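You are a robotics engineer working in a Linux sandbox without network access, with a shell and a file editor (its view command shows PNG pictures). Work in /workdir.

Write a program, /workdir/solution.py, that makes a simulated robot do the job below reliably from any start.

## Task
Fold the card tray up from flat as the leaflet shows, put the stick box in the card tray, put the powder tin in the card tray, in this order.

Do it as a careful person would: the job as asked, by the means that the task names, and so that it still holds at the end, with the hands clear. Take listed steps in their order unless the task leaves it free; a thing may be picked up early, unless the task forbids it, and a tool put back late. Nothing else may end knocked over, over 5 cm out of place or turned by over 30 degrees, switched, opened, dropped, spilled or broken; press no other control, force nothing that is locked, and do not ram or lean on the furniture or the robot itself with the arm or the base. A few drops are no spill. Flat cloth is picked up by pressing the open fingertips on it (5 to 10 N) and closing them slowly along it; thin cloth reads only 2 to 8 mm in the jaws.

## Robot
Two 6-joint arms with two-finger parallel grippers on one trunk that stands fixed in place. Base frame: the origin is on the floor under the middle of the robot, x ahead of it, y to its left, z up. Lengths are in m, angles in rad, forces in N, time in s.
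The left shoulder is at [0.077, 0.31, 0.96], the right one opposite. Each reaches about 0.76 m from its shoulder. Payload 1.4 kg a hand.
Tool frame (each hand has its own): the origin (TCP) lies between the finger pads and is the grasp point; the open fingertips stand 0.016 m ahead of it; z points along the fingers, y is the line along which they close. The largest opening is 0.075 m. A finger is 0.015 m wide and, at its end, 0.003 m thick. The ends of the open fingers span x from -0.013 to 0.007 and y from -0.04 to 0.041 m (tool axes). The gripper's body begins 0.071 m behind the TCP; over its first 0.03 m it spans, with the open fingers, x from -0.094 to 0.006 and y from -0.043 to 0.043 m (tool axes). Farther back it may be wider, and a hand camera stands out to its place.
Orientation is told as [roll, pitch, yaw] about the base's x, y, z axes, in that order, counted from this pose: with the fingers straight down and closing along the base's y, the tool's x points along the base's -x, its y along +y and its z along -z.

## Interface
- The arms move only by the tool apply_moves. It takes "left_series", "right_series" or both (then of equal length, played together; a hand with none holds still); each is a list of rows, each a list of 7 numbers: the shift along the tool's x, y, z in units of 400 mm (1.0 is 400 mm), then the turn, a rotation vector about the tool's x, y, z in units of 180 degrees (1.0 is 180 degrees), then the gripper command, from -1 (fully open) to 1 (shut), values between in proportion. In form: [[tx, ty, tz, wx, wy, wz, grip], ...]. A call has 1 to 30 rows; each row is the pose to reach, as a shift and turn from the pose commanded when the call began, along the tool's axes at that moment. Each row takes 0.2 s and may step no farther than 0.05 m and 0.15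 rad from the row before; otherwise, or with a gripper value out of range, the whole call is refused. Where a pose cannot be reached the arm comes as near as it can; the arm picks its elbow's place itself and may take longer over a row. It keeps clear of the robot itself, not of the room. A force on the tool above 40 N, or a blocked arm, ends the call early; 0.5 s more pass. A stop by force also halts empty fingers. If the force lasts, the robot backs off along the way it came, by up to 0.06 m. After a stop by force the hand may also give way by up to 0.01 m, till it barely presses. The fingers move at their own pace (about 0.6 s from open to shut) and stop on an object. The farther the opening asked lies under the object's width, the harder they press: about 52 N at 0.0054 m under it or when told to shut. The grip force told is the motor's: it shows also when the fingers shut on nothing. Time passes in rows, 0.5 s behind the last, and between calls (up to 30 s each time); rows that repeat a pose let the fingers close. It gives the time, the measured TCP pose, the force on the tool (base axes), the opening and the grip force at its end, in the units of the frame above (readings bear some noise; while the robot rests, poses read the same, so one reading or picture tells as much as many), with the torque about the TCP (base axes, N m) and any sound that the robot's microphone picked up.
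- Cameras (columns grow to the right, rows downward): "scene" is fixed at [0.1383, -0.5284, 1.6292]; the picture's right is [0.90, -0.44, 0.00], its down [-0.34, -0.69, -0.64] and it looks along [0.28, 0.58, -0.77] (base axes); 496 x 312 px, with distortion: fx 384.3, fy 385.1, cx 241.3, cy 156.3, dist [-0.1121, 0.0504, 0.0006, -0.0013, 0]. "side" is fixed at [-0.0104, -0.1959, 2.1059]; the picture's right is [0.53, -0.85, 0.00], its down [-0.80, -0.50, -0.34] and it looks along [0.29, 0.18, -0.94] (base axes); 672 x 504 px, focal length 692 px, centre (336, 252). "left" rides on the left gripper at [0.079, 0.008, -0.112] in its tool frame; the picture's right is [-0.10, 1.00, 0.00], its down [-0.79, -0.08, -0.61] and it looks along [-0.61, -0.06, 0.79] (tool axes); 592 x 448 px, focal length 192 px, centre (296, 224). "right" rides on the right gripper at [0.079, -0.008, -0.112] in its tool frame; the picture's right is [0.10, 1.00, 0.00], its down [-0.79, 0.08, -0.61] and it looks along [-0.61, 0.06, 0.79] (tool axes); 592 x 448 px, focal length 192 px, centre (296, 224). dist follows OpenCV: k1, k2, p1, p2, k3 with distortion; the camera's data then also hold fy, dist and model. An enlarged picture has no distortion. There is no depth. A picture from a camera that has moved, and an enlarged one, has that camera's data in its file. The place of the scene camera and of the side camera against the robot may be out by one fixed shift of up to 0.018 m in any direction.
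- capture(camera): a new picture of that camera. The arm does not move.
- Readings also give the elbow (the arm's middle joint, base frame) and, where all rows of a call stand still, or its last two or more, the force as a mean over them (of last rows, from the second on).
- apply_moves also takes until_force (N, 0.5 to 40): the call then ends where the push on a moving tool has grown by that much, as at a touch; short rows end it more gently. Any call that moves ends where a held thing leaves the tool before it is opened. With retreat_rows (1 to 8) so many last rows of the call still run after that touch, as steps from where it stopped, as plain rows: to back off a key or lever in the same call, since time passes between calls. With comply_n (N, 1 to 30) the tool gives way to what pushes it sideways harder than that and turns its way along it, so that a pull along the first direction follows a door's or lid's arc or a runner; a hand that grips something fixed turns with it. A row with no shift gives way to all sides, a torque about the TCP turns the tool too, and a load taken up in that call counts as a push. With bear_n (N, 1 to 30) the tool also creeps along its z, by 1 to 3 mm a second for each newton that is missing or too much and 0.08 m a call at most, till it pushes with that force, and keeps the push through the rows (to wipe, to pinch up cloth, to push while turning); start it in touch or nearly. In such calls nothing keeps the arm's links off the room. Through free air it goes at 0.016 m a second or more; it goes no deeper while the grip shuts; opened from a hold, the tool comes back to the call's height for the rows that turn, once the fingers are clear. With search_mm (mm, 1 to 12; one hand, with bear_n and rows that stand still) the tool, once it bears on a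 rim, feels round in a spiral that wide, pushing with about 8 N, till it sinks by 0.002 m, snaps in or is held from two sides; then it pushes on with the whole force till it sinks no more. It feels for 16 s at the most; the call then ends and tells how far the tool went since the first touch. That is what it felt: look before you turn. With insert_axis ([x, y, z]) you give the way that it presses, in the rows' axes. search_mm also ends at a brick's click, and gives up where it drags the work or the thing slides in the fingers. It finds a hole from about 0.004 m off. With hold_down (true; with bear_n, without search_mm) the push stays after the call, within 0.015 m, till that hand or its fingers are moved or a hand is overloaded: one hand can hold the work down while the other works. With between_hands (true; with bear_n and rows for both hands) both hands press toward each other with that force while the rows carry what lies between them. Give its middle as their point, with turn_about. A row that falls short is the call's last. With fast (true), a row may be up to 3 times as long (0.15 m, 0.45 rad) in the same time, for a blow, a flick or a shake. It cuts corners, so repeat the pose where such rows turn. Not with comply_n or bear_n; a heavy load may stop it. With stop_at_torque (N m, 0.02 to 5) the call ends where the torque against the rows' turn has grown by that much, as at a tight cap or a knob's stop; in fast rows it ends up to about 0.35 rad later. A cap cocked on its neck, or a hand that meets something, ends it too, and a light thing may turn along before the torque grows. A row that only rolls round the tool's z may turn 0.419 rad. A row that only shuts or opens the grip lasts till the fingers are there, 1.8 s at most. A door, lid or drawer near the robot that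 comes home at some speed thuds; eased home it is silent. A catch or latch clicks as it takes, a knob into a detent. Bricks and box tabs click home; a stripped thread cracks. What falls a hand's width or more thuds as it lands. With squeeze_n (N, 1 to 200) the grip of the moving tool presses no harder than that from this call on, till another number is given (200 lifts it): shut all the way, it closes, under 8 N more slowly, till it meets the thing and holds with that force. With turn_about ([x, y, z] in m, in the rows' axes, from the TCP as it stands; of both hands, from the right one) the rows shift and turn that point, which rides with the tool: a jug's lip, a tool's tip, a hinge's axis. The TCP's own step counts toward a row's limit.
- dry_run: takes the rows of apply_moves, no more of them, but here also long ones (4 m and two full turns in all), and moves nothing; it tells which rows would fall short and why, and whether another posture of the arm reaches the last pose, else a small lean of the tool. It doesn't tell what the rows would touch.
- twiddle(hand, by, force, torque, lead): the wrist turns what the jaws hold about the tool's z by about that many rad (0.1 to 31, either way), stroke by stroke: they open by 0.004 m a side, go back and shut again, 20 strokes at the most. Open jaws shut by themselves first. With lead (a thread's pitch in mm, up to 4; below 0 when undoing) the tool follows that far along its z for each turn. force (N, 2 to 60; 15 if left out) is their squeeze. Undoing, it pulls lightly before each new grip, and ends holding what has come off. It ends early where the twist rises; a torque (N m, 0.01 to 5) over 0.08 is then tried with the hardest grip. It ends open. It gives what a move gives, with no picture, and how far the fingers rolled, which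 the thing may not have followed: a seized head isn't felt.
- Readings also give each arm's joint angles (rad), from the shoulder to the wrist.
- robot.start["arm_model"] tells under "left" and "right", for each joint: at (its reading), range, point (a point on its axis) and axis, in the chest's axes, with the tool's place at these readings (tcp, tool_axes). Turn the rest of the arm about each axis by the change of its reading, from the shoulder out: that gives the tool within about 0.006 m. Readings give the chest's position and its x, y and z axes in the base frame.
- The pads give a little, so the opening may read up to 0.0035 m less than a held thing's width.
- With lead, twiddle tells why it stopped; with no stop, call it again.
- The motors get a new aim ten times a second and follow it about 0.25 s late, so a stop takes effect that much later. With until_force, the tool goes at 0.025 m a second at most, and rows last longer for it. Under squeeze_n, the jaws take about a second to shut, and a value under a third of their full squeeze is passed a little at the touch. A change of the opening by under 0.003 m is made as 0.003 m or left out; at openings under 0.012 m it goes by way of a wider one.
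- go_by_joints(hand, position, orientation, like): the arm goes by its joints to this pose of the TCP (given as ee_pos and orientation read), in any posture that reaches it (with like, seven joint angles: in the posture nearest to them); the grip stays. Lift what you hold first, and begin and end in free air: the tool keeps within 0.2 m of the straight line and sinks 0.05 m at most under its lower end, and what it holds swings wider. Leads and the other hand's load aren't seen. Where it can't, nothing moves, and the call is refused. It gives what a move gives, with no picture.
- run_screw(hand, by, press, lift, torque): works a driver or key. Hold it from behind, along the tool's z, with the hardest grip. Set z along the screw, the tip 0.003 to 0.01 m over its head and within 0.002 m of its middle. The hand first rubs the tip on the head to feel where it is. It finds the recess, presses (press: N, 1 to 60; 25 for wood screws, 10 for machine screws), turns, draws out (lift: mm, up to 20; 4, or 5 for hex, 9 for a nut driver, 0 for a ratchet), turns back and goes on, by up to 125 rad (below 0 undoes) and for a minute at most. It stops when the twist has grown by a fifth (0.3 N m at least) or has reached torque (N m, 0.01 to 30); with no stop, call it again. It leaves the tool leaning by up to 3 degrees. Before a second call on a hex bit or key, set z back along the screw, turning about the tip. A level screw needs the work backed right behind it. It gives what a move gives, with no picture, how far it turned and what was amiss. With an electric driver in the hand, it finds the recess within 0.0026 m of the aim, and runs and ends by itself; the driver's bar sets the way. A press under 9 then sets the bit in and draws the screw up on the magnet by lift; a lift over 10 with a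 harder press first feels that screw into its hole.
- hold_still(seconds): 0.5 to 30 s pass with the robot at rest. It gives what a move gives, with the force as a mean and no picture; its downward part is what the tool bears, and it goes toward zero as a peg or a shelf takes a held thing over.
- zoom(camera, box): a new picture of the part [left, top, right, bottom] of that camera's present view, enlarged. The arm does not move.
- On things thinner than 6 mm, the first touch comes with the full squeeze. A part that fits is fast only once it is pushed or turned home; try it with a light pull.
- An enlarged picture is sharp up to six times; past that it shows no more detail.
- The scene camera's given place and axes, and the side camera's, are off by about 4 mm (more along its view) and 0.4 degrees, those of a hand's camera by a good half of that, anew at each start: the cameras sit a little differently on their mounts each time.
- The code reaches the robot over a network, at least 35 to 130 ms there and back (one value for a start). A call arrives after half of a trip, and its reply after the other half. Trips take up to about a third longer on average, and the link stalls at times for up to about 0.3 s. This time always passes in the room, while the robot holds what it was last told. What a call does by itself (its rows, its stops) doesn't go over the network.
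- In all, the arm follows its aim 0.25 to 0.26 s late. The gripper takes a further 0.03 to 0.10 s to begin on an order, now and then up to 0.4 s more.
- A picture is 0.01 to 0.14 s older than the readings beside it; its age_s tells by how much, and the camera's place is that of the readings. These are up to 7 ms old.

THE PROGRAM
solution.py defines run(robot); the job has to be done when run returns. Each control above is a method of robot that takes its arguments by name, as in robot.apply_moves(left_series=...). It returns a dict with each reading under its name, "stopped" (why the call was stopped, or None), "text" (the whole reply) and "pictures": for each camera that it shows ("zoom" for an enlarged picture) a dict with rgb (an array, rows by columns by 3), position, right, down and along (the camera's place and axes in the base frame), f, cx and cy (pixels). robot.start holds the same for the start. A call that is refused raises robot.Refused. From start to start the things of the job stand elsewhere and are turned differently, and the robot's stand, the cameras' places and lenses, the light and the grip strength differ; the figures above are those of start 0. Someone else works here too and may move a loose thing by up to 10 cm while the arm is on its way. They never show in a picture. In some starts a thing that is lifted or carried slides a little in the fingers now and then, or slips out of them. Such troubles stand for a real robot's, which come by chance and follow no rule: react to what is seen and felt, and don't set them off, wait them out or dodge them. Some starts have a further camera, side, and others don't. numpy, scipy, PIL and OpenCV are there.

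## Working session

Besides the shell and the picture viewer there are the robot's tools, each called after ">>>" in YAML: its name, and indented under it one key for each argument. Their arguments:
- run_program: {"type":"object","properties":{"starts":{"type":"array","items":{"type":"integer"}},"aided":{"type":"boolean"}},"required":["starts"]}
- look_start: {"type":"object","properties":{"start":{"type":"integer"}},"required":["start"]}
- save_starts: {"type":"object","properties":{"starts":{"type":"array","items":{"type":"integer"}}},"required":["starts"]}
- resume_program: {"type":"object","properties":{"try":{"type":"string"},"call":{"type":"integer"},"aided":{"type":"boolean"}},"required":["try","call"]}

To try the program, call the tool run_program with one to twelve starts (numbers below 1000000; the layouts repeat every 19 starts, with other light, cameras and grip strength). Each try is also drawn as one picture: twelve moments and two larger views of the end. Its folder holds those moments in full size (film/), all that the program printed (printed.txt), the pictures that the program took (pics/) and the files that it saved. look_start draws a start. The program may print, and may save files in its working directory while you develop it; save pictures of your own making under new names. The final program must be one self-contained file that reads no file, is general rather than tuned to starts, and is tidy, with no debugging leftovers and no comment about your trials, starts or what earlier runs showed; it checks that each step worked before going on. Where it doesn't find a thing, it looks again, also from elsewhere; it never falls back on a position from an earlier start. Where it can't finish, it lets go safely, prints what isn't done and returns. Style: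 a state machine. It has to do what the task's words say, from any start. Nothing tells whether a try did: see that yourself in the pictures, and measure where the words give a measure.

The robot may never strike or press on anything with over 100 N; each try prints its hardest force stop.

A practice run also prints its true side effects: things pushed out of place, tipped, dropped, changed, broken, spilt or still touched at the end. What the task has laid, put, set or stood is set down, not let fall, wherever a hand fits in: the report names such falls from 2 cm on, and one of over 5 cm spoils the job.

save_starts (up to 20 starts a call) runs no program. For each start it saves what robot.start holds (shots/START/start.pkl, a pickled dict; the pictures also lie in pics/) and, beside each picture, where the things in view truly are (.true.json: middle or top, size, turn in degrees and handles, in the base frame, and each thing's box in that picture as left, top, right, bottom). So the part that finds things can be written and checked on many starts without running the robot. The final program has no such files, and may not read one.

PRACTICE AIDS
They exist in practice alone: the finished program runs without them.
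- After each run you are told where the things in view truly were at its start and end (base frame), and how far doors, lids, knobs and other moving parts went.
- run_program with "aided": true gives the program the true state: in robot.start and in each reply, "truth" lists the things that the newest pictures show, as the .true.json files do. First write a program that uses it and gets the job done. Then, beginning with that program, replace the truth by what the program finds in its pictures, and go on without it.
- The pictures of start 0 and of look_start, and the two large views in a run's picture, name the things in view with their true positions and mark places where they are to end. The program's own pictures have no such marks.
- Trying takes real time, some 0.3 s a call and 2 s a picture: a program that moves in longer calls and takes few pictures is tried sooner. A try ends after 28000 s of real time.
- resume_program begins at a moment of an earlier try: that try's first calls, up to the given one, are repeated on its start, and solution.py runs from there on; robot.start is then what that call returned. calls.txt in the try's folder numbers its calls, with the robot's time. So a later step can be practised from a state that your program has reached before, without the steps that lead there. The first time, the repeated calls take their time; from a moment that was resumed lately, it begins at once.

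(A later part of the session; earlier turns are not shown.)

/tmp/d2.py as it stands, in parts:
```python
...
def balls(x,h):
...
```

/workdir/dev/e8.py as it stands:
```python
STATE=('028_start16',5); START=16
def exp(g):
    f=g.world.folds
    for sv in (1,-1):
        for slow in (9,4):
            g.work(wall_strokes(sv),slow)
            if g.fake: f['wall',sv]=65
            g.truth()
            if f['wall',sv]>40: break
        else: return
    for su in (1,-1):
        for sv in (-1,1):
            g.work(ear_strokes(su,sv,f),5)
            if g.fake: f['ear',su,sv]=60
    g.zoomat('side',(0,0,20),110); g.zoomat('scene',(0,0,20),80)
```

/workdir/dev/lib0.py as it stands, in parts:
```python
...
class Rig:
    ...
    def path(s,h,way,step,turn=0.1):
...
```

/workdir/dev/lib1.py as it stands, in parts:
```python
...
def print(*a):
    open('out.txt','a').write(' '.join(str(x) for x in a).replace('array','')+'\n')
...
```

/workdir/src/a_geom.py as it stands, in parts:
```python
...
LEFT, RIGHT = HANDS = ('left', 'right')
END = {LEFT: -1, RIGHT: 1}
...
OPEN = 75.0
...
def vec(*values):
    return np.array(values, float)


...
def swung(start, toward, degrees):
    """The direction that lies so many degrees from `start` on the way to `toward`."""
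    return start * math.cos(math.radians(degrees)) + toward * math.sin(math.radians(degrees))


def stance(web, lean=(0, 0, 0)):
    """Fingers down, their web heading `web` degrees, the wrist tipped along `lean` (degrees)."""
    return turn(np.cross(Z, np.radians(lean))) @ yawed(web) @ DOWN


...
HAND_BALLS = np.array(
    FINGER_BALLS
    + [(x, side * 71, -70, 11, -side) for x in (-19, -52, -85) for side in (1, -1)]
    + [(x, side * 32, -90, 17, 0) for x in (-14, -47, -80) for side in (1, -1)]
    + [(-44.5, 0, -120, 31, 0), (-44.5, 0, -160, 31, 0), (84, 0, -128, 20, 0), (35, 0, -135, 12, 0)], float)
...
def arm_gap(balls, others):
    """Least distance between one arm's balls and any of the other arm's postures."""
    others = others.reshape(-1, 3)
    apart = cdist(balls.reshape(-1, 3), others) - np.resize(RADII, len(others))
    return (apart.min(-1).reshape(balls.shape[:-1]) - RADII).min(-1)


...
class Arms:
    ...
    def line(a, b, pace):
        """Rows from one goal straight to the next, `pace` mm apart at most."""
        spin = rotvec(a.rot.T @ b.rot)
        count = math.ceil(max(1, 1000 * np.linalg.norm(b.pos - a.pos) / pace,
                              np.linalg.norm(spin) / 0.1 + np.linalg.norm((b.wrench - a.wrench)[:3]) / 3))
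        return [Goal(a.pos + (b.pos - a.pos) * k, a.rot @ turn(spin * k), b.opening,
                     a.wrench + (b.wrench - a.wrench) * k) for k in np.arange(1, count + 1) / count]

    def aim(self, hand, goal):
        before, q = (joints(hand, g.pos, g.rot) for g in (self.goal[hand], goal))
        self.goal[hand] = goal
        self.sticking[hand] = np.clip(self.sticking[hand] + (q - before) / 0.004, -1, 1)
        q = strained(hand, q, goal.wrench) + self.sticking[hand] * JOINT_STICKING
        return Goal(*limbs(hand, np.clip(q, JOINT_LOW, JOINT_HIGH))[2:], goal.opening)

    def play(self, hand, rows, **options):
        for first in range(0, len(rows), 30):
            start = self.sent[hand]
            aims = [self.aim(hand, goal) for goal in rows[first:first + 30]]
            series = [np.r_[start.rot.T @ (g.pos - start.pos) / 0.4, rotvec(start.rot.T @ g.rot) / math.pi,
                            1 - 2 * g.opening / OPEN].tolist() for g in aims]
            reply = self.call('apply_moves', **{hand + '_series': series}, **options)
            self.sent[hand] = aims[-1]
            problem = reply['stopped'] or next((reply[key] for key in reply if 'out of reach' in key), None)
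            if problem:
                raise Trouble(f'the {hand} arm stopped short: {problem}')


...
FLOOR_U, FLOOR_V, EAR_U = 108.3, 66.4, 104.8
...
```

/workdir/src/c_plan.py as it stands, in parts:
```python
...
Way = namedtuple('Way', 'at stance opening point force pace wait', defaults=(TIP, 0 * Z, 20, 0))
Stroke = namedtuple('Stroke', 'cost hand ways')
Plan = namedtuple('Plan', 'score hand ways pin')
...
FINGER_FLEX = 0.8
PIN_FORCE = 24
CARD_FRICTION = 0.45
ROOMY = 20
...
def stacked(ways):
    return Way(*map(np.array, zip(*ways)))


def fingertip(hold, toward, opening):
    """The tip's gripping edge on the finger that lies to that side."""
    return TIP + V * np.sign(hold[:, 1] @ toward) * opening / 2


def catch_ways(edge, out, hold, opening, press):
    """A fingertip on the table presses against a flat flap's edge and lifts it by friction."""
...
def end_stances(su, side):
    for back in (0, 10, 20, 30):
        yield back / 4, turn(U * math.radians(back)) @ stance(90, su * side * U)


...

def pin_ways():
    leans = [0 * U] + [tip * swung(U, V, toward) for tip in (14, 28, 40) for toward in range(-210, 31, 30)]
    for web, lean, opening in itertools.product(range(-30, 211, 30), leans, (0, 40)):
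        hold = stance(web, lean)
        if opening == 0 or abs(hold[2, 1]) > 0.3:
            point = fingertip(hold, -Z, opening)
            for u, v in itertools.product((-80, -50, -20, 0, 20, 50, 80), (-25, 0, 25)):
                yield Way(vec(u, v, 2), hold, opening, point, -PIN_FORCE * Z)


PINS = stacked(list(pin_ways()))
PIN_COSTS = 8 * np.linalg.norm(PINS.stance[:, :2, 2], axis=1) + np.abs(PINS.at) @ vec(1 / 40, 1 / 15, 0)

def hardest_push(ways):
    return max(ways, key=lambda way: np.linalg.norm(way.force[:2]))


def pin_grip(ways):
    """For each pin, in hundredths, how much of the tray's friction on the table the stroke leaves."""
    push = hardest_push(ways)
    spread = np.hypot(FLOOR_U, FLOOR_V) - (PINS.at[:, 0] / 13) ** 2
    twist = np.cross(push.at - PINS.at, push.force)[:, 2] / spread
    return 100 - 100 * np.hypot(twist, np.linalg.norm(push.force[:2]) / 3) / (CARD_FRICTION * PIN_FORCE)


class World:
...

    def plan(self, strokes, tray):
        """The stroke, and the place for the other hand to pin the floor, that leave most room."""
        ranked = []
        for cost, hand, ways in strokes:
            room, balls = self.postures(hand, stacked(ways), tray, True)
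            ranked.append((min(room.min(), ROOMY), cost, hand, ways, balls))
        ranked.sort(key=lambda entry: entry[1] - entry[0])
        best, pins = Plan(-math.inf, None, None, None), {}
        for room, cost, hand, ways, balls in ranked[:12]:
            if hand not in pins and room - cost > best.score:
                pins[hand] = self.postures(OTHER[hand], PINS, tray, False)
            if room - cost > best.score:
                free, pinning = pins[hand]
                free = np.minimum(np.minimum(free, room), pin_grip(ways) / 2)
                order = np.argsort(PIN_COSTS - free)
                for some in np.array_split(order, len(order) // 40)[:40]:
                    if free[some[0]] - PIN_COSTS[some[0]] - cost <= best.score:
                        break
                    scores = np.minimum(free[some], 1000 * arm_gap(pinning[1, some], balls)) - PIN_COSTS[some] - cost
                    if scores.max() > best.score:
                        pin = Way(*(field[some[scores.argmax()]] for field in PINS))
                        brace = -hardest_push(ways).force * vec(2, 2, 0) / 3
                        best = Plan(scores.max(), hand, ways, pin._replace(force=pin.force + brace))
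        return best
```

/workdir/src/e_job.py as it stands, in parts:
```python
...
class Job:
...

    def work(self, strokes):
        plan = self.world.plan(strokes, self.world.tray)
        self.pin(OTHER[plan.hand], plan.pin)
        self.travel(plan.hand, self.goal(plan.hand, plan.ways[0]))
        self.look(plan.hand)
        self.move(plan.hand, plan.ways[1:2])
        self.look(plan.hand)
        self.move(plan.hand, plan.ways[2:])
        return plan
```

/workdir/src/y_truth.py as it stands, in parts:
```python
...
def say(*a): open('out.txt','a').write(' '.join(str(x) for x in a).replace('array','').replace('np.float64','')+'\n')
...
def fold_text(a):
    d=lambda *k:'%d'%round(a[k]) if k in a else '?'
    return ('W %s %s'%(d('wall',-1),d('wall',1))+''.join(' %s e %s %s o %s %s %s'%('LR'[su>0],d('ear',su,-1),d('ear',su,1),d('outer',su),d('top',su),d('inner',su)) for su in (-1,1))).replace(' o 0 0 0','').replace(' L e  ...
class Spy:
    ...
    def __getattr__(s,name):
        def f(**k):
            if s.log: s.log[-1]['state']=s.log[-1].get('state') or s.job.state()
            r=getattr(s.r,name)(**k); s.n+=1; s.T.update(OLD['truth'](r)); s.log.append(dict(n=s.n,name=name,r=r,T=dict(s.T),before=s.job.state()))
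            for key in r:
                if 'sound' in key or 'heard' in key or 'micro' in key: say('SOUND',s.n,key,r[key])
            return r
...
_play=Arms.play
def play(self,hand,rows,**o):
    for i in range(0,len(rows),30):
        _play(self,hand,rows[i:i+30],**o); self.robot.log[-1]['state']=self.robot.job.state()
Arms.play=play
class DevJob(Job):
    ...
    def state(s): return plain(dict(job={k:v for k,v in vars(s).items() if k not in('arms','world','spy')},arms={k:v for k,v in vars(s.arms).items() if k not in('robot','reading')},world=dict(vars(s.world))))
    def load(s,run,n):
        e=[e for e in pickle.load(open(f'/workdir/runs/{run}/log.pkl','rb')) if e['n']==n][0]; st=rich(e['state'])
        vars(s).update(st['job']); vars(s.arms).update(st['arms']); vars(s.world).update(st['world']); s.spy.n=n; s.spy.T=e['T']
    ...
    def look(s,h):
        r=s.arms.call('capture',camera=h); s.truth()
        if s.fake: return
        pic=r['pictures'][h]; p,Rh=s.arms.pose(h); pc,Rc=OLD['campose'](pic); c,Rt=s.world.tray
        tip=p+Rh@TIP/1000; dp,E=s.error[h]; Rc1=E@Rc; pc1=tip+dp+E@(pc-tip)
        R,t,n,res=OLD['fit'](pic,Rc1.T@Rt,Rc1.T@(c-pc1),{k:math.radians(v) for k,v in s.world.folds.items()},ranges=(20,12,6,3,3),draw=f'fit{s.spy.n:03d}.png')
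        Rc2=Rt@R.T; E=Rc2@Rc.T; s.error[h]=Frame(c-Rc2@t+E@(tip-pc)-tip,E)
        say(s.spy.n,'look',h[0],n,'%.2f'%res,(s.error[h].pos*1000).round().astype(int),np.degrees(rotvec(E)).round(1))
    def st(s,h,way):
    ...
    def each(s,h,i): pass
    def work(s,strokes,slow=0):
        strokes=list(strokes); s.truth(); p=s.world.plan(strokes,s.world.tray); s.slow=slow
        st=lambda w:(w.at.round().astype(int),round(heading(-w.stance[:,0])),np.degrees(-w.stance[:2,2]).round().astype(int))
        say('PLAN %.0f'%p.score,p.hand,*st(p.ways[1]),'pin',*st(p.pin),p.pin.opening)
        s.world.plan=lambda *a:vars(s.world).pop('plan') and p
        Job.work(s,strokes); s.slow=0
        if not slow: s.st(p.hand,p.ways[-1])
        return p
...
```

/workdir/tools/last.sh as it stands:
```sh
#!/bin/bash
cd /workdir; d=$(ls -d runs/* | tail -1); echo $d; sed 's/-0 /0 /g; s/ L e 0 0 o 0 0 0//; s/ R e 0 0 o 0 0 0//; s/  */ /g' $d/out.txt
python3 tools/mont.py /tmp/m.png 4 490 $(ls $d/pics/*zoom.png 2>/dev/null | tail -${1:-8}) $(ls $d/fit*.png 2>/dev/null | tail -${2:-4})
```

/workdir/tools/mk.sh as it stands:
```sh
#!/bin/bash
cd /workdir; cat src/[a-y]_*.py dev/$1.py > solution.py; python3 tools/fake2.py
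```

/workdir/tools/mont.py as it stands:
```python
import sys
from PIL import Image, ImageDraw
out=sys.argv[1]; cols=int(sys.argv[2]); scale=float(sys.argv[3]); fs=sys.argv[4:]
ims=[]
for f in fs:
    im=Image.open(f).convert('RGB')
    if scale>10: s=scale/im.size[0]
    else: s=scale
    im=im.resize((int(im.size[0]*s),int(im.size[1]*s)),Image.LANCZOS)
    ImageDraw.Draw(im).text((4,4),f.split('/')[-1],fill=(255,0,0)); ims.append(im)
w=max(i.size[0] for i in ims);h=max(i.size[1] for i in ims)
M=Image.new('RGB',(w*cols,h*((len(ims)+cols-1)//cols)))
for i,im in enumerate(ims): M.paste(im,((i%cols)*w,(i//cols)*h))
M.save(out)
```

>>> resume_program:
  try: "028_start16"
  call: 5
  aided: true

```text
start 16: the program ran to its end; ended at 17 s after 2 calls; force stops 0; side effects: card tray is still touched; picture: runs/029_start16/film.png
truly, at the start (base frame, m): card tray middle [0.376, 0.059, 0.743], turned -70.0 degrees; stick box middle [0.294, 0.352, 0.753], turned 146.0 degrees; card tray inside top [0.379, 0.06, 0.745], turned -70.0 degrees; powder tin middle [0.504, -0.207, 0.764], turned -92.0 degrees; card tray left outer wall middle [0.329, 0.189, 0.743], turned to 0.0 degrees (shut 90.0, open 0.0); card tray left wall top middle [0.319, 0.219, 0.743], turned to 0.0 degrees (shut 90.0, open 0.0); card tray left inner wall middle [0.308, 0.249, 0.743], turned to 0.0 degrees (shut 90.0, open 0.0); card tray left back ear middle [0.419, 0.217, 0.743], turned to 0.0 degrees (shut 90.0, open 0.0); card tray left front ear middle [0.242, 0.154, 0.743], turned to 0.0 degrees (shut 90.0, open 0.0); card tray back wall middle [0.466, 0.091, 0.743], turned to 0.0 degrees (shut 90.0, open 0.0); card tray front wall middle [0.285, 0.027, 0.743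], turned to 0.0 degrees (shut 90.0, open 0.0); leaflet middle [0.62, 0.127, 0.874], turned -80.0 degrees; card tray right outer wall middle [0.422, -0.071, 0.743], turned to 0.0 degrees (shut 90.0, open 0.0); card tray right back ear middle [0.51, -0.036, 0.743], turned to 0.0 degrees (shut 90.0, open 0.0); card tray right front ear middle [0.332, -0.1, 0.743], turned to 0.0 degrees (shut 90.0, open 0.0); card tray right wall top middle [0.433, -0.101, 0.743], turned to 0.0 degrees (shut 90.0, open 0.0)
truly, at the end (base frame, m): card tray middle [0.376, 0.059, 0.743], turned -70.0 degrees; stick box middle [0.294, 0.352, 0.753], turned 146.0 degrees; card tray inside top [0.379, 0.06, 0.745], turned -70.0 degrees; powder tin middle [0.504, -0.207, 0.764], turned -92.0 degrees; card tray front wall middle [0.285, 0.027, 0.743], turned to 0.0 degrees (shut 90.0, open 0.0); card tray back wall middle [0.466, 0.091, 0.743], turned to 0.0 degrees (shut 90.0, open 0.0); card tray right outer wall middle [0.422, -0.071, 0.743], turned to 0.0 degrees (shut 90.0, open 0.0); card tray left outer wall middle [0.329, 0.189, 0.743], turned to 0.0 degrees (shut 90.0, open 0.0); card tray right front ear middle [0.332, -0.1, 0.743], turned to 0.0 degrees (shut 90.0, open 0.0); card tray left front ear middle [0.242, 0.154, 0.743], turned to 0.0 degrees (shut 90.0, open 0.0); card tray right back ear middle [0.51, -0.036, 0.743], turned to 0.0 degrees (shut 90.0, open 0.0); card tray left back ear middle [0.419, 0.217, 0.743], turned to 0.0 degrees (shut 90.0, open 0.0); card tray right wall top middle [0.433, -0.101, 0.743], turned to -0.0 degrees (shut 90.0, open 0.0); card tray left wall top middle [0.319, 0.219, 0.743], turned to -0.0 degrees (shut 90.0, open 0.0); card tray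 right inner wall middle [0.443, -0.131, 0.743], turned to -0.0 degrees (shut 90.0, open 0.0); card tray left inner wall middle [0.308, 0.249, 0.743], turned to -0.0 degrees (shut 90.0, open 0.0)
truly, parts that move: card tray left outer wall turns from 90 (shut) to 0 (open) degrees: 0 at the start, 0 to 0 on the way, 0 at the end; card tray left wall top turns from 90 (shut) to 0 (open) degrees: 0 at the start, 0 to 0 on the way, -0 at the end; card tray left inner wall turns from 90 (shut) to 0 (open) degrees: 0 at the start, 0 to 0 on the way, -0 at the end; card tray left back ear turns from 90 (shut) to 0 (open) degrees: 0 at the start, 0 to 0 on the way, 0 at the end; card tray left front ear turns from 90 (shut) to 0 (open) degrees: 0 at the start, 0 to 0 on the way, 0 at the end; card tray back wall turns from 90 (shut) to 0 (open) degrees: 0 at the start, 0 to 0 on the way, 0 at the end; card tray front wall turns from 90 (shut) to 0 (open) degrees: 0 at the start, 0 to 0 on the way, 0 at the end; card tray right outer wall turns from 90 (shut) to 0 (open) degrees: 0 at the start, 0 to 0 on the way, 0 at the end
```

```bash
cd /workdir && tools/last.sh 2 6
```

```text
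runs/029_start16
PLAN 18 left [-80 134 12] 0 [0 5] pin [0 0 2] 31 [14 0] 0
TROUBLE 6 apply_moves was refused: row 1 steps farther than a row can; nothing movedTraceback (most recent call last):
  File "/workdir/tools/mont.py", line 11, in <module>
    w=max(i.size[0] for i in ims);h=max(i.size[1] for i in ims)
ValueError: max() iterable argument is empty
```

```bash
cd /workdir && python3 - <<'E'
s=open('src/a_geom.py').read()
a=s.index('        for first in range(0, len(rows), 30):'); b=s.index('            series = [')
s=s[:a]+'''        path = [self.sent[hand]]
        for goal in rows:
            path += self.line(path[-1], self.aim(hand, goal), 45)
        for first in range(1, len(path), 30):
            start, aims = path[first - 1], path[first:first + 30]
'''+s[b:]
s=s.replace("np.linalg.norm(spin) / 0.1 + np.linalg.norm((b.wrench - a.wrench)[:3]) / 3","np.linalg.norm(spin) / 0.14 + np.linalg.norm((b.wrench - a.wrench)[:3]) / 3")
open('src/a_geom.py','w').write(s)
s=open('src/y_truth.py').read()
s=s.replace("""    for i in range(0,len(rows),30):
        _play(self,hand,rows[i:i+30],**o); self""","""    _play(self,hand,rows,**o); self""").replace(",before=s.job.state()","")
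s=s.replace("if s.log: s.log[-1]['state']=s.log[-1].get('state') or s.job.state()","if s.log: st=s.job.state(); s.log[-1]['state']=dict(st,arms=s.log[-1].get('state',st)['arms'])")
open('src/y_truth.py','w').write(s)
E
head -8 runs/028_start16/calls.txt | cut -c1-100; tools/mk.sh e8 | head -3
```

```text
1 3.5 s apply_moves
2 10.1 s apply_moves
3 11.5 s apply_moves
4 11.5 s capture
5 16.2 s apply_moves
6 21.2 s apply_moves
7 21.3 s capture
8 22.8 s apply_moves
PLAN 18 left [-80 134  12] 0 [0 5] pin [0 0 2] 31 [14  0] 0
PLAN 16 right [  80 -134   12] 180 [ 0 -5] pin [0 0 2] 120 [-23 -13] 0
PLAN 19 right [ 147 -118   32] 180 [12  0] pin [-50   0   2] 90 [0 0] 0Exception ignored on flushing sys.stdout:
BrokenPipeError: [Errno 32] Broken pipe
```

```bash
cd /workdir && sed -i "s/STATE=('028_start16',5)/STATE=None/" dev/e8.py && tools/mk.sh e8 | grep -v PLAN
```

```text
calls 87 rows 845 2.6 s
```

>>> run_program:
  starts: [16]
  aided: true

```text
start 16: the program ran to its end; ended at 86 s after 28 calls; force stops 0; side effects: card tray is still touched; picture: runs/030_start16/film.png
truly, at the start (base frame, m): card tray middle [0.376, 0.059, 0.743], turned -70.0 degrees; stick box middle [0.294, 0.352, 0.753], turned 146.0 degrees; card tray inside top [0.379, 0.06, 0.745], turned -70.0 degrees; powder tin middle [0.504, -0.207, 0.764], turned -92.0 degrees; card tray left outer wall middle [0.329, 0.189, 0.743], turned to 0.0 degrees (shut 90.0, open 0.0); card tray left wall top middle [0.319, 0.219, 0.743], turned to 0.0 degrees (shut 90.0, open 0.0); card tray left inner wall middle [0.308, 0.249, 0.743], turned to 0.0 degrees (shut 90.0, open 0.0); card tray left back ear middle [0.419, 0.217, 0.743], turned to 0.0 degrees (shut 90.0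, open 0.0); card tray left front ear middle [0.242, 0.154, 0.743], turned to 0.0 degrees (shut 90.0, open 0.0); card tray back wall middle [0.466, 0.091, 0.743], turned to 0.0 degrees (shut 90.0, open 0.0); card tray front wall middle [0.285, 0.027, 0.743], turned to 0.0 degrees (shut 90.0, open 0.0); leaflet middle [0.62, 0.127, 0.874], turned -80.0 degrees; card tray right outer wall middle [0.422, -0.071, 0.743], turned to 0.0 degrees (shut 90.0, open 0.0); card tray right back ear middle [0.51, -0.036, 0.743], turned to 0.0 degrees (shut 90.0, open 0.0); card tray right front ear middle [0.332, -0.1, 0.743], turned to 0.0 degrees (shut 90.0, open 0.0); card tray right wall top middle [0.433, -0.101, 0.743], turned to 0.0 degrees (shut 90.0, open 0.0)
truly, at the end (base frame, m): card tray middle [0.378, 0.059, 0.743], turned -70.0 degrees; stick box middle [0.294, 0.352, 0.753], turned 146.0 degrees; card tray inside top [0.381, 0.06, 0.745], turned -70.0 degrees; powder tin middle [0.504, -0.207, 0.764], turned -92.0 degrees; card tray back wall middle [0.468, 0.091, 0.744], turned to 0.9 degrees (shut 90.0, open 0.0); card tray front wall middle [0.287, 0.027, 0.743], turned to 0.0 degrees (shut 90.0, open 0.0); card tray left back ear middle [0.421, 0.217, 0.744], turned to -0.0 degrees (shut 90.0, open 0.0); card tray left outer wall middle [0.331, 0.188, 0.743], turned to 0.0 degrees (shut 90.0, open 0.0); card tray right outer wall middle [0.424, -0.071, 0.743], turned to 0.0 degrees (shut 90.0, open 0.0); card tray left wall top middle [0.321, 0.219, 0.743], turned to -0.0 degrees (shut 90.0, open 0.0); card tray right back ear middle [0.512, -0.037, 0.744], turned to -0.0 degrees (shut 90.0, open 0.0); card tray right front ear middle [0.334, -0.1, 0.743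], turned to 0.0 degrees (shut 90.0, open 0.0); card tray left front ear middle [0.244, 0.154, 0.743], turned to 0.0 degrees (shut 90.0, open 0.0); card tray right wall top middle [0.435, -0.101, 0.743], turned to -0.0 degrees (shut 90.0, open 0.0); card tray left inner wall middle [0.31, 0.249, 0.743], turned to -0.0 degrees (shut 90.0, open 0.0); leaflet middle [0.62, 0.127, 0.874], turned -80.0 degrees
truly, parts that move: card tray left outer wall turns from 90 (shut) to 0 (open) degrees: 0 at the start, 0 to 0 on the way, 0 at the end; card tray left wall top turns from 90 (shut) to 0 (open) degrees: 0 at the start, 0 to 0 on the way, -0 at the end; card tray left inner wall turns from 90 (shut) to 0 (open) degrees: 0 at the start, 0 to 0 on the way, -0 at the end; card tray left back ear turns from 90 (shut) to 0 (open) degrees: 0 at the start, 0 to 0 on the way, -0 at the end; card tray left front ear turns from 90 (shut) to 0 (open) degrees: 0 at the start, 0 to 0 on the way, 0 at the end; card tray back wall turns from 90 (shut) to 0 (open) degrees: 0 at the start, 0 to 1.3 on the way, 0.9 at the end; card tray front wall turns from 90 (shut) to 0 (open) degrees: 0 at the start, 0 to 0 on the way, 0 at the end; card tray right outer wall turns from 90 (shut) to 0 (open) degrees: 0 at the start, 0 to 0 on the way, 0 at the end
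```

```bash
cd /workdir && tools/last.sh 2 6
```

```text
runs/030_start16
PLAN 18 left [-80 134 12] 0 [0 5] pin [0 0 2] 31 [14 0] 0
4 look r 146 0.08 [ 0 -6 5] [ 1.2 0.7 -0.4]
7 look l 165 0.12 [-1 -2 2] [-0.6 -1.4 0.2]
9 look l 123 0.11 [-1 -3 2] [-0.6 -1.5 -0.1]
12 l [-80 48 36] [ -7 -33 -4] F [ 3 3 -1] w75 W 0 1
13 l [-80 80 45] [-5 -4 -1] F [-3 -3 0] w75 W 0 1
14 l [-80 106 90] [-2 -1 -4] F [-4 -6 0] w75 W 0 1
PLAN 18 left [-80 134 12] 0 [0 5] pin [0 0 2] 31 [14 0] 0
17 look l 158 0.14 [-1 -4 1] [-0.9 -1.6 -0.3]
19 look l 126 0.11 [-1 -4 2] [-0.9 -1.5 -0.4]
20 l [-80 125 2] [-4 -8 1] F [ 2 13 -3] w75 W 0 1
21 l [-80 124 12] [-4 -7 -9] F [ 0 13 -7] w75 W 0 1
22 l [-80 121 24] [-13 -9 -14] F [ 3 15 -10] w74 W 0 1
23 l [-80 114 36] [-12 -50 -7] F [ 6 5 -3] w75 W 0 1
24 l [-80 70 36] [ -8 -32 -5] F [ 2 4 -2] w75 W 0 1
26 l [-80 48 36] [ -8 -31 -4] F [ 3 4 -2] w75 W 0 1
27 l [-80 80 45] [-4 -5 -1] F [-4 -5 1] w75 W 0 1
28 l [-80 106 90] [ 0 0 -1] F [-4 -5 0] w75 W 0 1
```

```bash
cd /workdir && sed -n 18,24p runs/030_start16/calls.txt; ls runs/030_start16/film; python3 - <<'E'
import pickle
L=pickle.load(open('runs/030_start16/log.pkl','rb'))
for e in L[17:24]:
    r=e['r']
    if 'left_ee_pos' in r: print(e['n'],r['left_ee_pos'],r['left_orientation'],r['left_force'],r['left_moment'],r['left_grip_width'],r['left_grip_force'],'|',r['right_ee_pos'],r['right_force'],r['right_moment'])
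E
python3 tools/mont.py /tmp/m.png 2 700 runs/030_start16/film/0[78]* runs/030_start16/fit019.png
```

```text
18 55.3 s apply_moves
19 55.3 s capture
20 61.6 s apply_moves
21 63.0 s apply_moves
22 64.1 s apply_moves
23 65.4 s apply_moves
24 67.2 s apply_moves
00_0s.png
01_10s.png
02_16s.png
03_21s.png
04_29s.png
05_49s.png
06_49s.png
07_55s.png
08_62s.png
09_67s.png
10_84s.png
11_86s.png
18 [0.4416, 0.1763, 0.7716] [-0.11, 0.021, -1.229] [-4.7, 0.9, 2.3] [-0.08, 0.07, 0.01] 0.0749 0.0 | [0.3789, 0.0602, 0.7559] [-7.5, -3.9, 25.7] [0.0, 0.15, 0.03]
20 [0.4261, 0.1719, 0.762] [-0.108, 0.024, -1.173] [13.1, 2.6, -3.2] [-0.34, 0.26, 0.53] 0.0746 0.1 | [0.3788, 0.0602, 0.756] [-7.9, -4.7, 25.7] [0.47, -0.47, -0.14]
21 [0.4261, 0.1718, 0.7625] [-0.108, 0.026, -1.173] [12.2, 4.0, -6.7] [-0.09, 0.26, 0.51] 0.0746 0.1 | [0.3788, 0.0602, 0.756] [-8.3, -4.2, 26.2] [0.36, -0.48, -0.11]
22 [0.4189, 0.177, 0.7698] [-0.11, 0.065, -1.145] [14.8, 1.7, -9.6] [0.27, 0.49, 1.06] 0.0738 0.1 | [0.3787, 0.0601, 0.7561] [-9.6, -5.4, 26.5] [0.44, -0.78, -0.06]
23 [0.3768, 0.1631, 0.7939] [-0.255, 0.094, -1.211] [7.0, -3.8, -2.9] [0.09, -0.07, 0.07] 0.0749 0.1 | [0.3789, 0.0602, 0.7559] [-6.9, -5.1, 26.3] [0.14, 0.01, 0.07]
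24 [0.3519, 0.1512, 0.7947] [-0.22, 0.052, -1.21] [4.6, -0.7, -1.7] [0.02, 0.07, -0.08] 0.0749 0.0 | [0.379, 0.0602, 0.7559] [-7.5, -3.9, 24.9] [-0.02, 0.05, 0.06]
```

View /tmp/m.png

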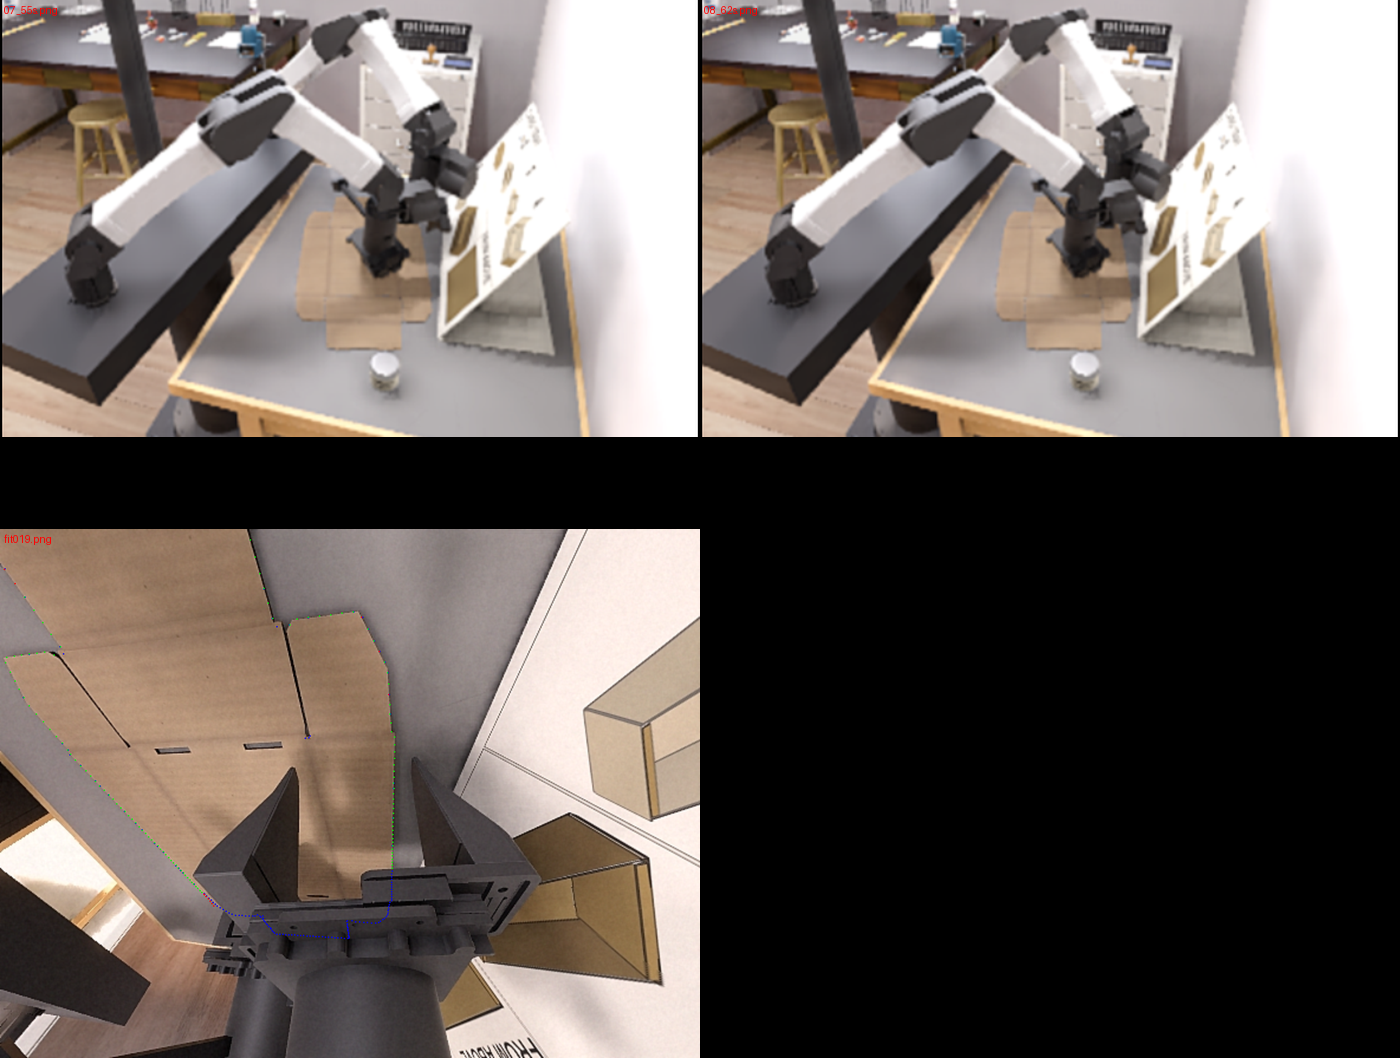

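```bash
cd /workdir && python3 - <<'E'
s=open('src/c_plan.py').read()
s=s.replace("scores = np.minimum(free[some], 1000 * arm_gap(pinning[1, some], balls)) - PIN_COSTS[some] - cost","apart = 1000 * arm_gap(pinning[:, some], balls).min(0)\n                    scores = np.minimum(free[some], apart) - PIN_COSTS[some] - cost")
s=s.replace("""                order = np.argsort(PIN_COSTS - free)
""","""                nearest = balls[1, np.argmax(END[hand] * balls[1, :, :len(HAND_BALLS), 1].mean(-1))]
                free = np.minimum(free, 1000 * arm_gap(pinning[0], nearest))
                order = np.argsort(PIN_COSTS - free)
""")
open('src/c_plan.py','w').write(s)
E
tools/mk.sh e8
```

```text
PLAN 11 left [-80 134  12] 1 [-20   5] pin [0 0 2] 60 [ 32 -18] 40
PLAN 8 right [  80 -134   12] -180 [10 -5] pin [-20   0   2] 117 [-27   0] 40
PLAN 19 right [ 147 -118   32] 180 [12  0] pin [-50   0   2] 90 [0 0] 0
PLAN 16 right [147 124  32] -179 [ 12 -12] pin [-80   0   2] 90 [0 0] 0
PLAN -10 left [-147 -118   32] 0 [0 0] pin [50  0  2] 60 [0 0] 0
PLAN 18 left [-147  118   32] 0 [-12   0] pin [50  0  2] 60 [0 0] 0
calls 85 rows 816 6.2 s
```

>>> run_program:
  starts: [16]
  aided: true

```text
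start 16: the program ran to its end; ended at 118 s after 34 calls; force stops 0; side effects: card tray is still touched; picture: runs/031_start16/film.png
truly, at the start (base frame, m): card tray middle [0.376, 0.059, 0.743], turned -70.0 degrees; stick box middle [0.294, 0.352, 0.753], turned 146.0 degrees; card tray inside top [0.379, 0.06, 0.745], turned -70.0 degrees; powder tin middle [0.504, -0.207, 0.764], turned -92.0 degrees; card tray left outer wall middle [0.329, 0.189, 0.743], turned to 0.0 degrees (shut 90.0, open 0.0); card tray left wall top middle [0.319, 0.219, 0.743], turned to 0.0 degrees (shut 90.0, open 0.0); card tray left inner wall middle [0.308, 0.249, 0.743], turned to 0.0 degrees (shut 90.0, open 0.0); card tray left back ear middle [0.419, 0.217, 0.743], turned to 0.0 degrees (shut 90.0, open 0.0); card tray left front ear middle [0.242, 0.154, 0.743], turned to 0.0 degrees (shut 90.0, open 0.0); card tray back wall middle [0.466, 0.091, 0.743], turned to 0.0 degrees (shut 90.0, open 0.0); card tray front wall middle [0.285, 0.027, 0.743], turned to 0.0 degrees (shut 90.0, open 0.0); leaflet middle [0.62, 0.127, 0.874], turned -80.0 degrees; card tray right outer wall middle [0.422, -0.071, 0.743], turned to 0.0 degrees (shut 90.0, open 0.0); card tray right back ear middle [0.51, -0.036, 0.743], turned to 0.0 degrees (shut 90.0, open 0.0); card tray right front ear middle [0.332, -0.1, 0.743], turned to 0.0 degrees (shut 90.0, open 0.0); card tray right wall top middle [0.433, -0.101, 0.743], turned to 0.0 degrees (shut 90.0, open 0.0)
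truly, at the end (base frame, m): card tray middle [0.378, 0.062, 0.743], turned -70.0 degrees; stick box middle [0.294, 0.352, 0.753], turned 146.0 degrees; card tray inside top [0.382, 0.064, 0.745], turned -70.0 degrees; powder tin middle [0.504, -0.207, 0.764], turned -92.0 degrees; card tray back wall middle [0.468, 0.094, 0.743], turned to 0.0 degrees (shut 90.0, open 0.0); card tray front wall middle [0.288, 0.03, 0.743], turned to 0.0 degrees (shut 90.0, open 0.0); card tray left back ear middle [0.421, 0.221, 0.743], turned to 0.0 degrees (shut 90.0, open 0.0); card tray left outer wall middle [0.332, 0.192, 0.743], turned to 0.0 degrees (shut 90.0, open 0.0); card tray left wall top middle [0.321, 0.222, 0.743], turned to -0.0 degrees (shut 90.0, open 0.0); card tray right outer wall middle [0.424, -0.067, 0.743], turned to 0.0 degrees (shut 90.0, open 0.0); card tray left front ear middle [0.244, 0.157, 0.743], turned to 0.0 degrees (shut 90.0, open 0.0); card tray left inner wall middle [0.31, 0.252, 0.743], turned to -0.0 degrees (shut 90.0, open 0.0); card tray right back ear middle [0.512, -0.033, 0.743], turned to 0.0 degrees (shut 90.0, open 0.0); card tray right front ear middle [0.335, -0.096, 0.743], turned to 0.0 degrees (shut 90.0, open 0.0); card tray right wall top middle [0.435, -0.098, 0.743], turned to -0.0 degrees (shut 90.0, open 0.0); leaflet middle [0.62, 0.127, 0.874], turned -80.0 degrees
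truly, parts that move: card tray left outer wall turns from 90 (shut) to 0 (open) degrees: 0 at the start, 0 to 0 on the way, 0 at the end; card tray left wall top turns from 90 (shut) to 0 (open) degrees: 0 at the start, 0 to 0 on the way, -0 at the end; card tray left inner wall turns from 90 (shut) to 0 (open) degrees: 0 at the start, 0 to 0 on the way, -0 at the end; card tray left back ear turns from 90 (shut) to 0 (open) degrees: 0 at the start, 0 to 0 on the way, 0 at the end; card tray left front ear turns from 90 (shut) to 0 (open) degrees: 0 at the start, 0 to 0 on the way, 0 at the end; card tray back wall turns from 90 (shut) to 0 (open) degrees: 0 at the start, 0 to 6.2 on the way, 0 at the end; card tray front wall turns from 90 (shut) to 0 (open) degrees: 0 at the start, 0 to 0 on the way, 0 at the end; card tray right outer wall turns from 90 (shut) to 0 (open) degrees: 0 at the start, 0 to 0 on the way, 0 at the end
```

```bash
cd /workdir && tools/last.sh 2 6
```

```text
runs/031_start16
PLAN 11 left [-80 134 12] 1 [-20 5] pin [0 0 2] 60 [ 32 -18] 40
4 look r 101 0.16 [ -1 -11 2] [1.3 0.4 0.8]
7 look l 174 0.12 [-2 -1 4] [-0.3 -1.5 0.1]
9 look l 140 0.14 [-2 -1 4] [-0.3 -1.7 -0.2]
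12 l [-80 48 36] [ -9 -36 -7] F [ 2 3 -2] w75 W 0 0
13 l [-80 80 45] [ 1 -3 -2] F [-3 -6 0] w75 W 0 0
14 l [-80 106 90] [ 1 -3 -2] F [ 0 0 -3] w75 W 0 0
PLAN 11 left [-80 134 12] 1 [-20 5] pin [0 0 2] 30 [ 18 -32] 40
20 look r 151 0.11 [-4 -8 1] [0.4 0.6 0.7]
23 look l 177 0.15 [-1 0 4] [-0.3 -1.6 0.1]
25 look l 148 0.12 [-1 0 4] [-0.3 -1.6 -0. ]
26 l [-80 125 2] [ 1 -8 5] F [ 1 12 -3] w75 W 0 1
27 l [-80 124 12] [ 1 -7 1] F [-1 9 -4] w75 W 0 6
28 l [-80 121 24] [-10 -62 -8] F [ 0 3 -2] w75 W 0 0
29 l [-80 114 36] [-12 -58 -10] F [ 2 2 -1] w75 W 0 0
30 l [-80 70 36] [ -9 -36 -7] F [ 2 3 -2] w75 W 0 0
32 l [-80 48 36] [ -9 -36 -8] F [ 2 3 -1] w75 W 0 0
33 l [-80 80 45] [ 2 -4 -2] F [-3 -6 1] w75 W 0 0
34 l [-80 106 90] [ 1 -3 -2] F [ 1 -2 -2] w75 W 0 0
```

```bash
cd /workdir
python3 - <<'E'
s=open('src/c_plan.py').read()
a=s.index('def pin_ways'); b=s.index('def hardest_push')
s=s[:a]+'''def pin_ways(across):
    """The ways to pin the card, on lines along the tray that lie at these v."""
    leans = [0 * U] + [tip * swung(U, V, toward) for tip in (14, 28, 40) for toward in range(-210, 31, 30)]
    ways = []
    for web, lean, opening in itertools.product(range(-30, 211, 30), leans, (0, 40)):
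        hold = stance(web, lean)
        if opening == 0 or abs(hold[2, 1]) > 0.3:
            point = fingertip(hold, -Z, opening)
            ways += [Way(vec(u, v, 2), hold, opening, point, -PIN_FORCE * Z)
                     for u in (-80, -50, -20, 0, 20, 50, 80) for v in across]
    return stacked(ways)


FLOOR_PINS = pin_ways((-25, 0, 25))
WALL_PINS = {sv: pin_ways([sv * (FLOOR_V + 25)]) for sv in (-1, 1)}


'''+s[b:]
s=s.replace("def pin_grip(ways):","def pin_grip(pins, ways):").replace("pin_grip(ways)","pin_grip(pins, ways)").replace("def plan(self, strokes, tray):","def plan(self, strokes, tray, pins=FLOOR_PINS):")
s=s.replace("best, pins = Plan(-math.inf, None, None, None), {}","best, known = Plan(-math.inf, None, None, None), {}\n        costs = 8 * np.linalg.norm(pins.stance[:, :2, 2], axis=1) + np.abs(pins.at - pins.at.mean(0)) @ vec(0.025, 0.07, 0)").replace("hand not in pins","hand not in known").replace("pins[hand]","known[hand]").replace("PIN_COSTS","costs")
import re
s=re.sub(r'(?<![A-Z_])PINS','pins',s)
s=s.replace("PIN_FORCE = 24","PIN_FORCE = 20").replace("CARD_FRICTION = 0.45","CARD_FRICTION = 0.4")
open('src/c_plan.py','w').write(s)
s=open('src/e_job.py').read()
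s=s.replace("""    def work(self, strokes):
        plan = self.world.plan(strokes, self.world.tray)
""","""    def work(self, plan):
""")
open('src/e_job.py','w').write(s)
s=open('src/y_truth.py').read()
s=s.replace("def work(s,strokes,slow=0):","def work(s,strokes,slow=0,pins=FLOOR_PINS):").replace("plan(strokes,s.world.tray)","plan(strokes,s.world.tray,pins)").replace("        s.world.plan=lambda *a:vars(s.world).pop('plan') and p\n","").replace("Job.work(s,strokes)","Job.work(s,p)")
s=s.replace("say(s.spy.n,'look'","(n<80 or res>.3) and say(s.spy.n,'look'")
open('src/y_truth.py','w').write(s)
E
cat > dev/e9.py <<'E'
STATE=None; START=16
def test(edge,out,hold,F,r):
    pt=fingertip(hold,out,OPEN)
    w=catch_ways(edge,out,hold,OPEN,F)[:5]
    for z,pace in ((2,.5),(15,3),(30,4)):
        a=math.degrees(math.asin(z/r)); d=swung(out,Z,a)
        w.append(Way(edge-out*r+d*r,hold,OPEN,pt,-F*d+.8*swung(out,Z,a+90),pace))
    w.append(w[-1]._replace(wait=5))
    return w+[Way(edge+out*12+Z*40,hold,OPEN,pt)]
def exp(g):
    f=g.world.folds
    for F in (2,3,4.5,6):
        g.work([Stroke(0,LEFT,test(vec(-50,125,0),V,stance(0,5*V),F,191))],7,WALL_PINS[-1])
    for su,Fs in ((1,(2,3,4.5)),(-1,(10,))):
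        for F in Fs:
            g.work([Stroke(c,HANDS[su>0],test(vec(su*230,0,0),su*U,h,F,122)) for c,h in end_stances(su,5)],7)
E
sed -i "s/d=lambda \*k:'%d'%round(a\[k\])/d=lambda *k:'%d'%round(a[k])/" src/y_truth.py; tools/mk.sh e9 | uniq
```

```text
PLAN 20 left [-50 134  12] 0 [0 5] pin [  0 -91   2] -150 [0 0] 0
PLAN 19 left [-50 134  12] 0 [0 5] pin [ 20 -91   2] -150 [0 0] 0
PLAN 10 right [239   0  12] 90 [  5 -29] pin [0 0 2] 60 [0 0] 0
PLAN 10 right [239   0  12] 90 [  5 -29] pin [0 0 2] 90 [0 0] 0
PLAN 10 right [239   0  12] 90 [  5 -29] pin [0 0 2] 120 [0 0] 0
PLAN 18 left [-239    0   12] 90 [ -5 -10] pin [0 0 2] 60 [0 0] 0
calls 101 rows 1008 1.8 s
```

>>> run_program:
  starts: [16]
  aided: true

```text
start 16: the program ran to its end; ended at 293 s after 101 calls; force stops 0; side effects: card tray is still touched; picture: runs/032_start16/film.png
truly, at the start (base frame, m): card tray middle [0.376, 0.059, 0.743], turned -70.0 degrees; stick box middle [0.294, 0.352, 0.753], turned 146.0 degrees; card tray inside top [0.379, 0.06, 0.745], turned -70.0 degrees; powder tin middle [0.504, -0.207, 0.764], turned -92.0 degrees; card tray left outer wall middle [0.329, 0.189, 0.743], turned to 0.0 degrees (shut 90.0, open 0.0); card tray left wall top middle [0.319, 0.219, 0.743], turned to 0.0 degrees (shut 90.0, open 0.0); card tray left inner wall middle [0.308, 0.249, 0.743], turned to 0.0 degrees (shut 90.0, open 0.0); card tray left back ear middle [0.419, 0.217, 0.743], turned to 0.0 degrees (shut 90.0, open 0.0); card tray left front ear middle [0.242, 0.154, 0.743], turned to 0.0 degrees (shut 90.0, open 0.0); card tray back wall middle [0.466, 0.091, 0.743], turned to 0.0 degrees (shut 90.0, open 0.0); card tray front wall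 middle [0.285, 0.027, 0.743], turned to 0.0 degrees (shut 90.0, open 0.0); leaflet middle [0.62, 0.127, 0.874], turned -80.0 degrees; card tray right outer wall middle [0.422, -0.071, 0.743], turned to 0.0 degrees (shut 90.0, open 0.0); card tray right back ear middle [0.51, -0.036, 0.743], turned to 0.0 degrees (shut 90.0, open 0.0); card tray right front ear middle [0.332, -0.1, 0.743], turned to 0.0 degrees (shut 90.0, open 0.0); card tray right wall top middle [0.433, -0.101, 0.743], turned to 0.0 degrees (shut 90.0, open 0.0)
truly, at the end (base frame, m): card tray middle [0.376, 0.059, 0.743], turned -70.0 degrees; stick box middle [0.294, 0.352, 0.753], turned 146.0 degrees; card tray inside top [0.38, 0.061, 0.745], turned -70.0 degrees; powder tin middle [0.504, -0.207, 0.764], turned -92.0 degrees; card tray left inner wall middle [0.308, 0.249, 0.743], turned to -0.0 degrees (shut 90.0, open 0.0); card tray left wall top middle [0.319, 0.219, 0.743], turned to -0.2 degrees (shut 90.0, open 0.0); card tray left outer wall middle [0.33, 0.189, 0.743], turned to 0.1 degrees (shut 90.0, open 0.0); card tray front wall middle [0.286, 0.027, 0.743], turned to 0.0 degrees (shut 90.0, open 0.0); card tray back wall middle [0.466, 0.091, 0.744], turned to 0.8 degrees (shut 90.0, open 0.0); card tray left front ear middle [0.242, 0.154, 0.743], turned to 0.0 degrees (shut 90.0, open 0.0); card tray left back ear middle [0.419, 0.218, 0.744], turned to -0.0 degrees (shut 90.0, open 0.0); card tray right outer wall middle [0.422, -0.07, 0.743], turned to 0.0 degrees (shut 90.0, open 0.0); card tray right front ear middle [0.333, -0.099, 0.743], turned to 0.1 degrees (shut 90.0, open 0.0); card tray right back ear middle [0.51, -0.036, 0.744], turned to -0.0 degrees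 (shut 90.0, open 0.0); card tray right wall top middle [0.433, -0.101, 0.743], turned to 0.4 degrees (shut 90.0, open 0.0); card tray right inner wall middle [0.444, -0.131, 0.744], turned to 0.5 degrees (shut 90.0, open 0.0)
truly, parts that move: card tray left outer wall turns from 90 (shut) to 0 (open) degrees: 0 at the start, 0 to 1.7 on the way, 0.1 at the end; card tray left wall top turns from 90 (shut) to 0 (open) degrees: 0 at the start, -0.2 to 11.9 on the way, -0.2 at the end; card tray left inner wall turns from 90 (shut) to 0 (open) degrees: 0 at the start, 0 to 11.7 on the way, -0 at the end; card tray left back ear turns from 90 (shut) to 0 (open) degrees: 0 at the start, -0.1 to 0 on the way, -0 at the end; card tray left front ear turns from 90 (shut) to 0 (open) degrees: 0 at the start, 0 to 0.1 on the way, 0 at the end; card tray back wall turns from 90 (shut) to 0 (open) degrees: 0 at the start, 0 to 2.1 on the way, 0.8 at the end; card tray front wall turns from 90 (shut) to 0 (open) degrees: 0 at the start, 0 to 7.8 on the way, 0 at the end; card tray right outer wall turns from 90 (shut) to 0 (open) degrees: 0 at the start, 0 to 6.6 on the way, 0 at the end
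```

```bash
cd /workdir && tools/last.sh 2 6
```

```text
runs/032_start16
PLAN 20 left [-50 134 12] 0 [0 5] pin [ 0 -91 2] -150 [0 0] 0
11 l [-50 123 30] [ -6 -14 -2] F [ 0 1 -3] w75 W 0 0
12 l [-50 137 40] [1 3 4] F [2 2 1] w75 W 0 0
PLAN 20 left [-50 134 12] 0 [0 5] pin [ 0 -91 2] -150 [0 0] 0
20 l [-50 123 30] [ 0 -5 -3] F [-1 2 -3] w75 W 7 2 L e 0 0 o 1 0 0 o 1 0 0 MOVED [ 0 -1 9] 0.0 7
21 l [-50 137 40] [-2 -1 -1] F [-7 -7 1] w75 W 0 1
PLAN 20 left [-50 134 12] 0 [0 5] pin [ 0 -91 2] -150 [0 0] 0
29 l [-50 123 30] [ 1 -4 -2] F [-1 5 -2] w75 W 8 2 L e 0 0 o 1 0 0 o 1 0 0 MOVED [ 0 -1 9] 0.0 8
30 l [-50 137 40] [2 1 0] F [0 1 0] w75 W 0 1
PLAN 19 left [-50 134 12] 0 [0 5] pin [ 20 -91 2] -150 [0 0] 0
43 l [-50 123 30] [ 0 -5 -1] F [ 0 9 -3] w75 W 8 2 L e 0 0 o 1 0 0 o 1 0 0 MOVED [ 0 -1 9] 0.2 8
44 l [-50 137 40] [-1 1 -1] F [-7 -9 0] w75 W 0 1
PLAN 10 right [239 0 12] 90 [ 5 -29] pin [0 0 2] 60 [0 0] 0
57 r [226 0 30] [ 1 1 -1] F [ 3 -1 -3] w75 W 0 1 o 6 4 3
58 r [242 0 40] [-1 0 -1] F [ 0 5 -3] w75 W 0 1 o 0 1 1
PLAN 10 right [239 0 12] 90 [ 5 -29] pin [0 0 2] 90 [0 0] 0
71 r [226 0 30] [0 0 0] F [ 4 -1 -2] w75 W 0 1 o 7 5 4
72 r [242 0 40] [1 0 0] F [-2 0 -3] w75 W 0 1 o 0 0 1
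PLAN 10 right [239 0 12] 90 [ 5 -29] pin [0 0 2] 120 [0 0] 0
85 r [226 0 30] [-1 2 0] F [ 5 0 -2] w75 W 0 1 o 6 5 5
86 r [242 0 40] [2 0 0] F [ 0 2 -2] w75 W 0 1
PLAN 18 left [-239 0 12] 90 [ -5 -10] pin [0 0 2] 60 [0 0] 0
100 l [-226 0 30] [ 7 -2 0] F [-10 0 0] w75 W 0 1 L e 0 0 o 1 12 12
101 l [-242 0 40] [ 2 -1 -1] F [ 2 2 -2] w75 W 0 1
```

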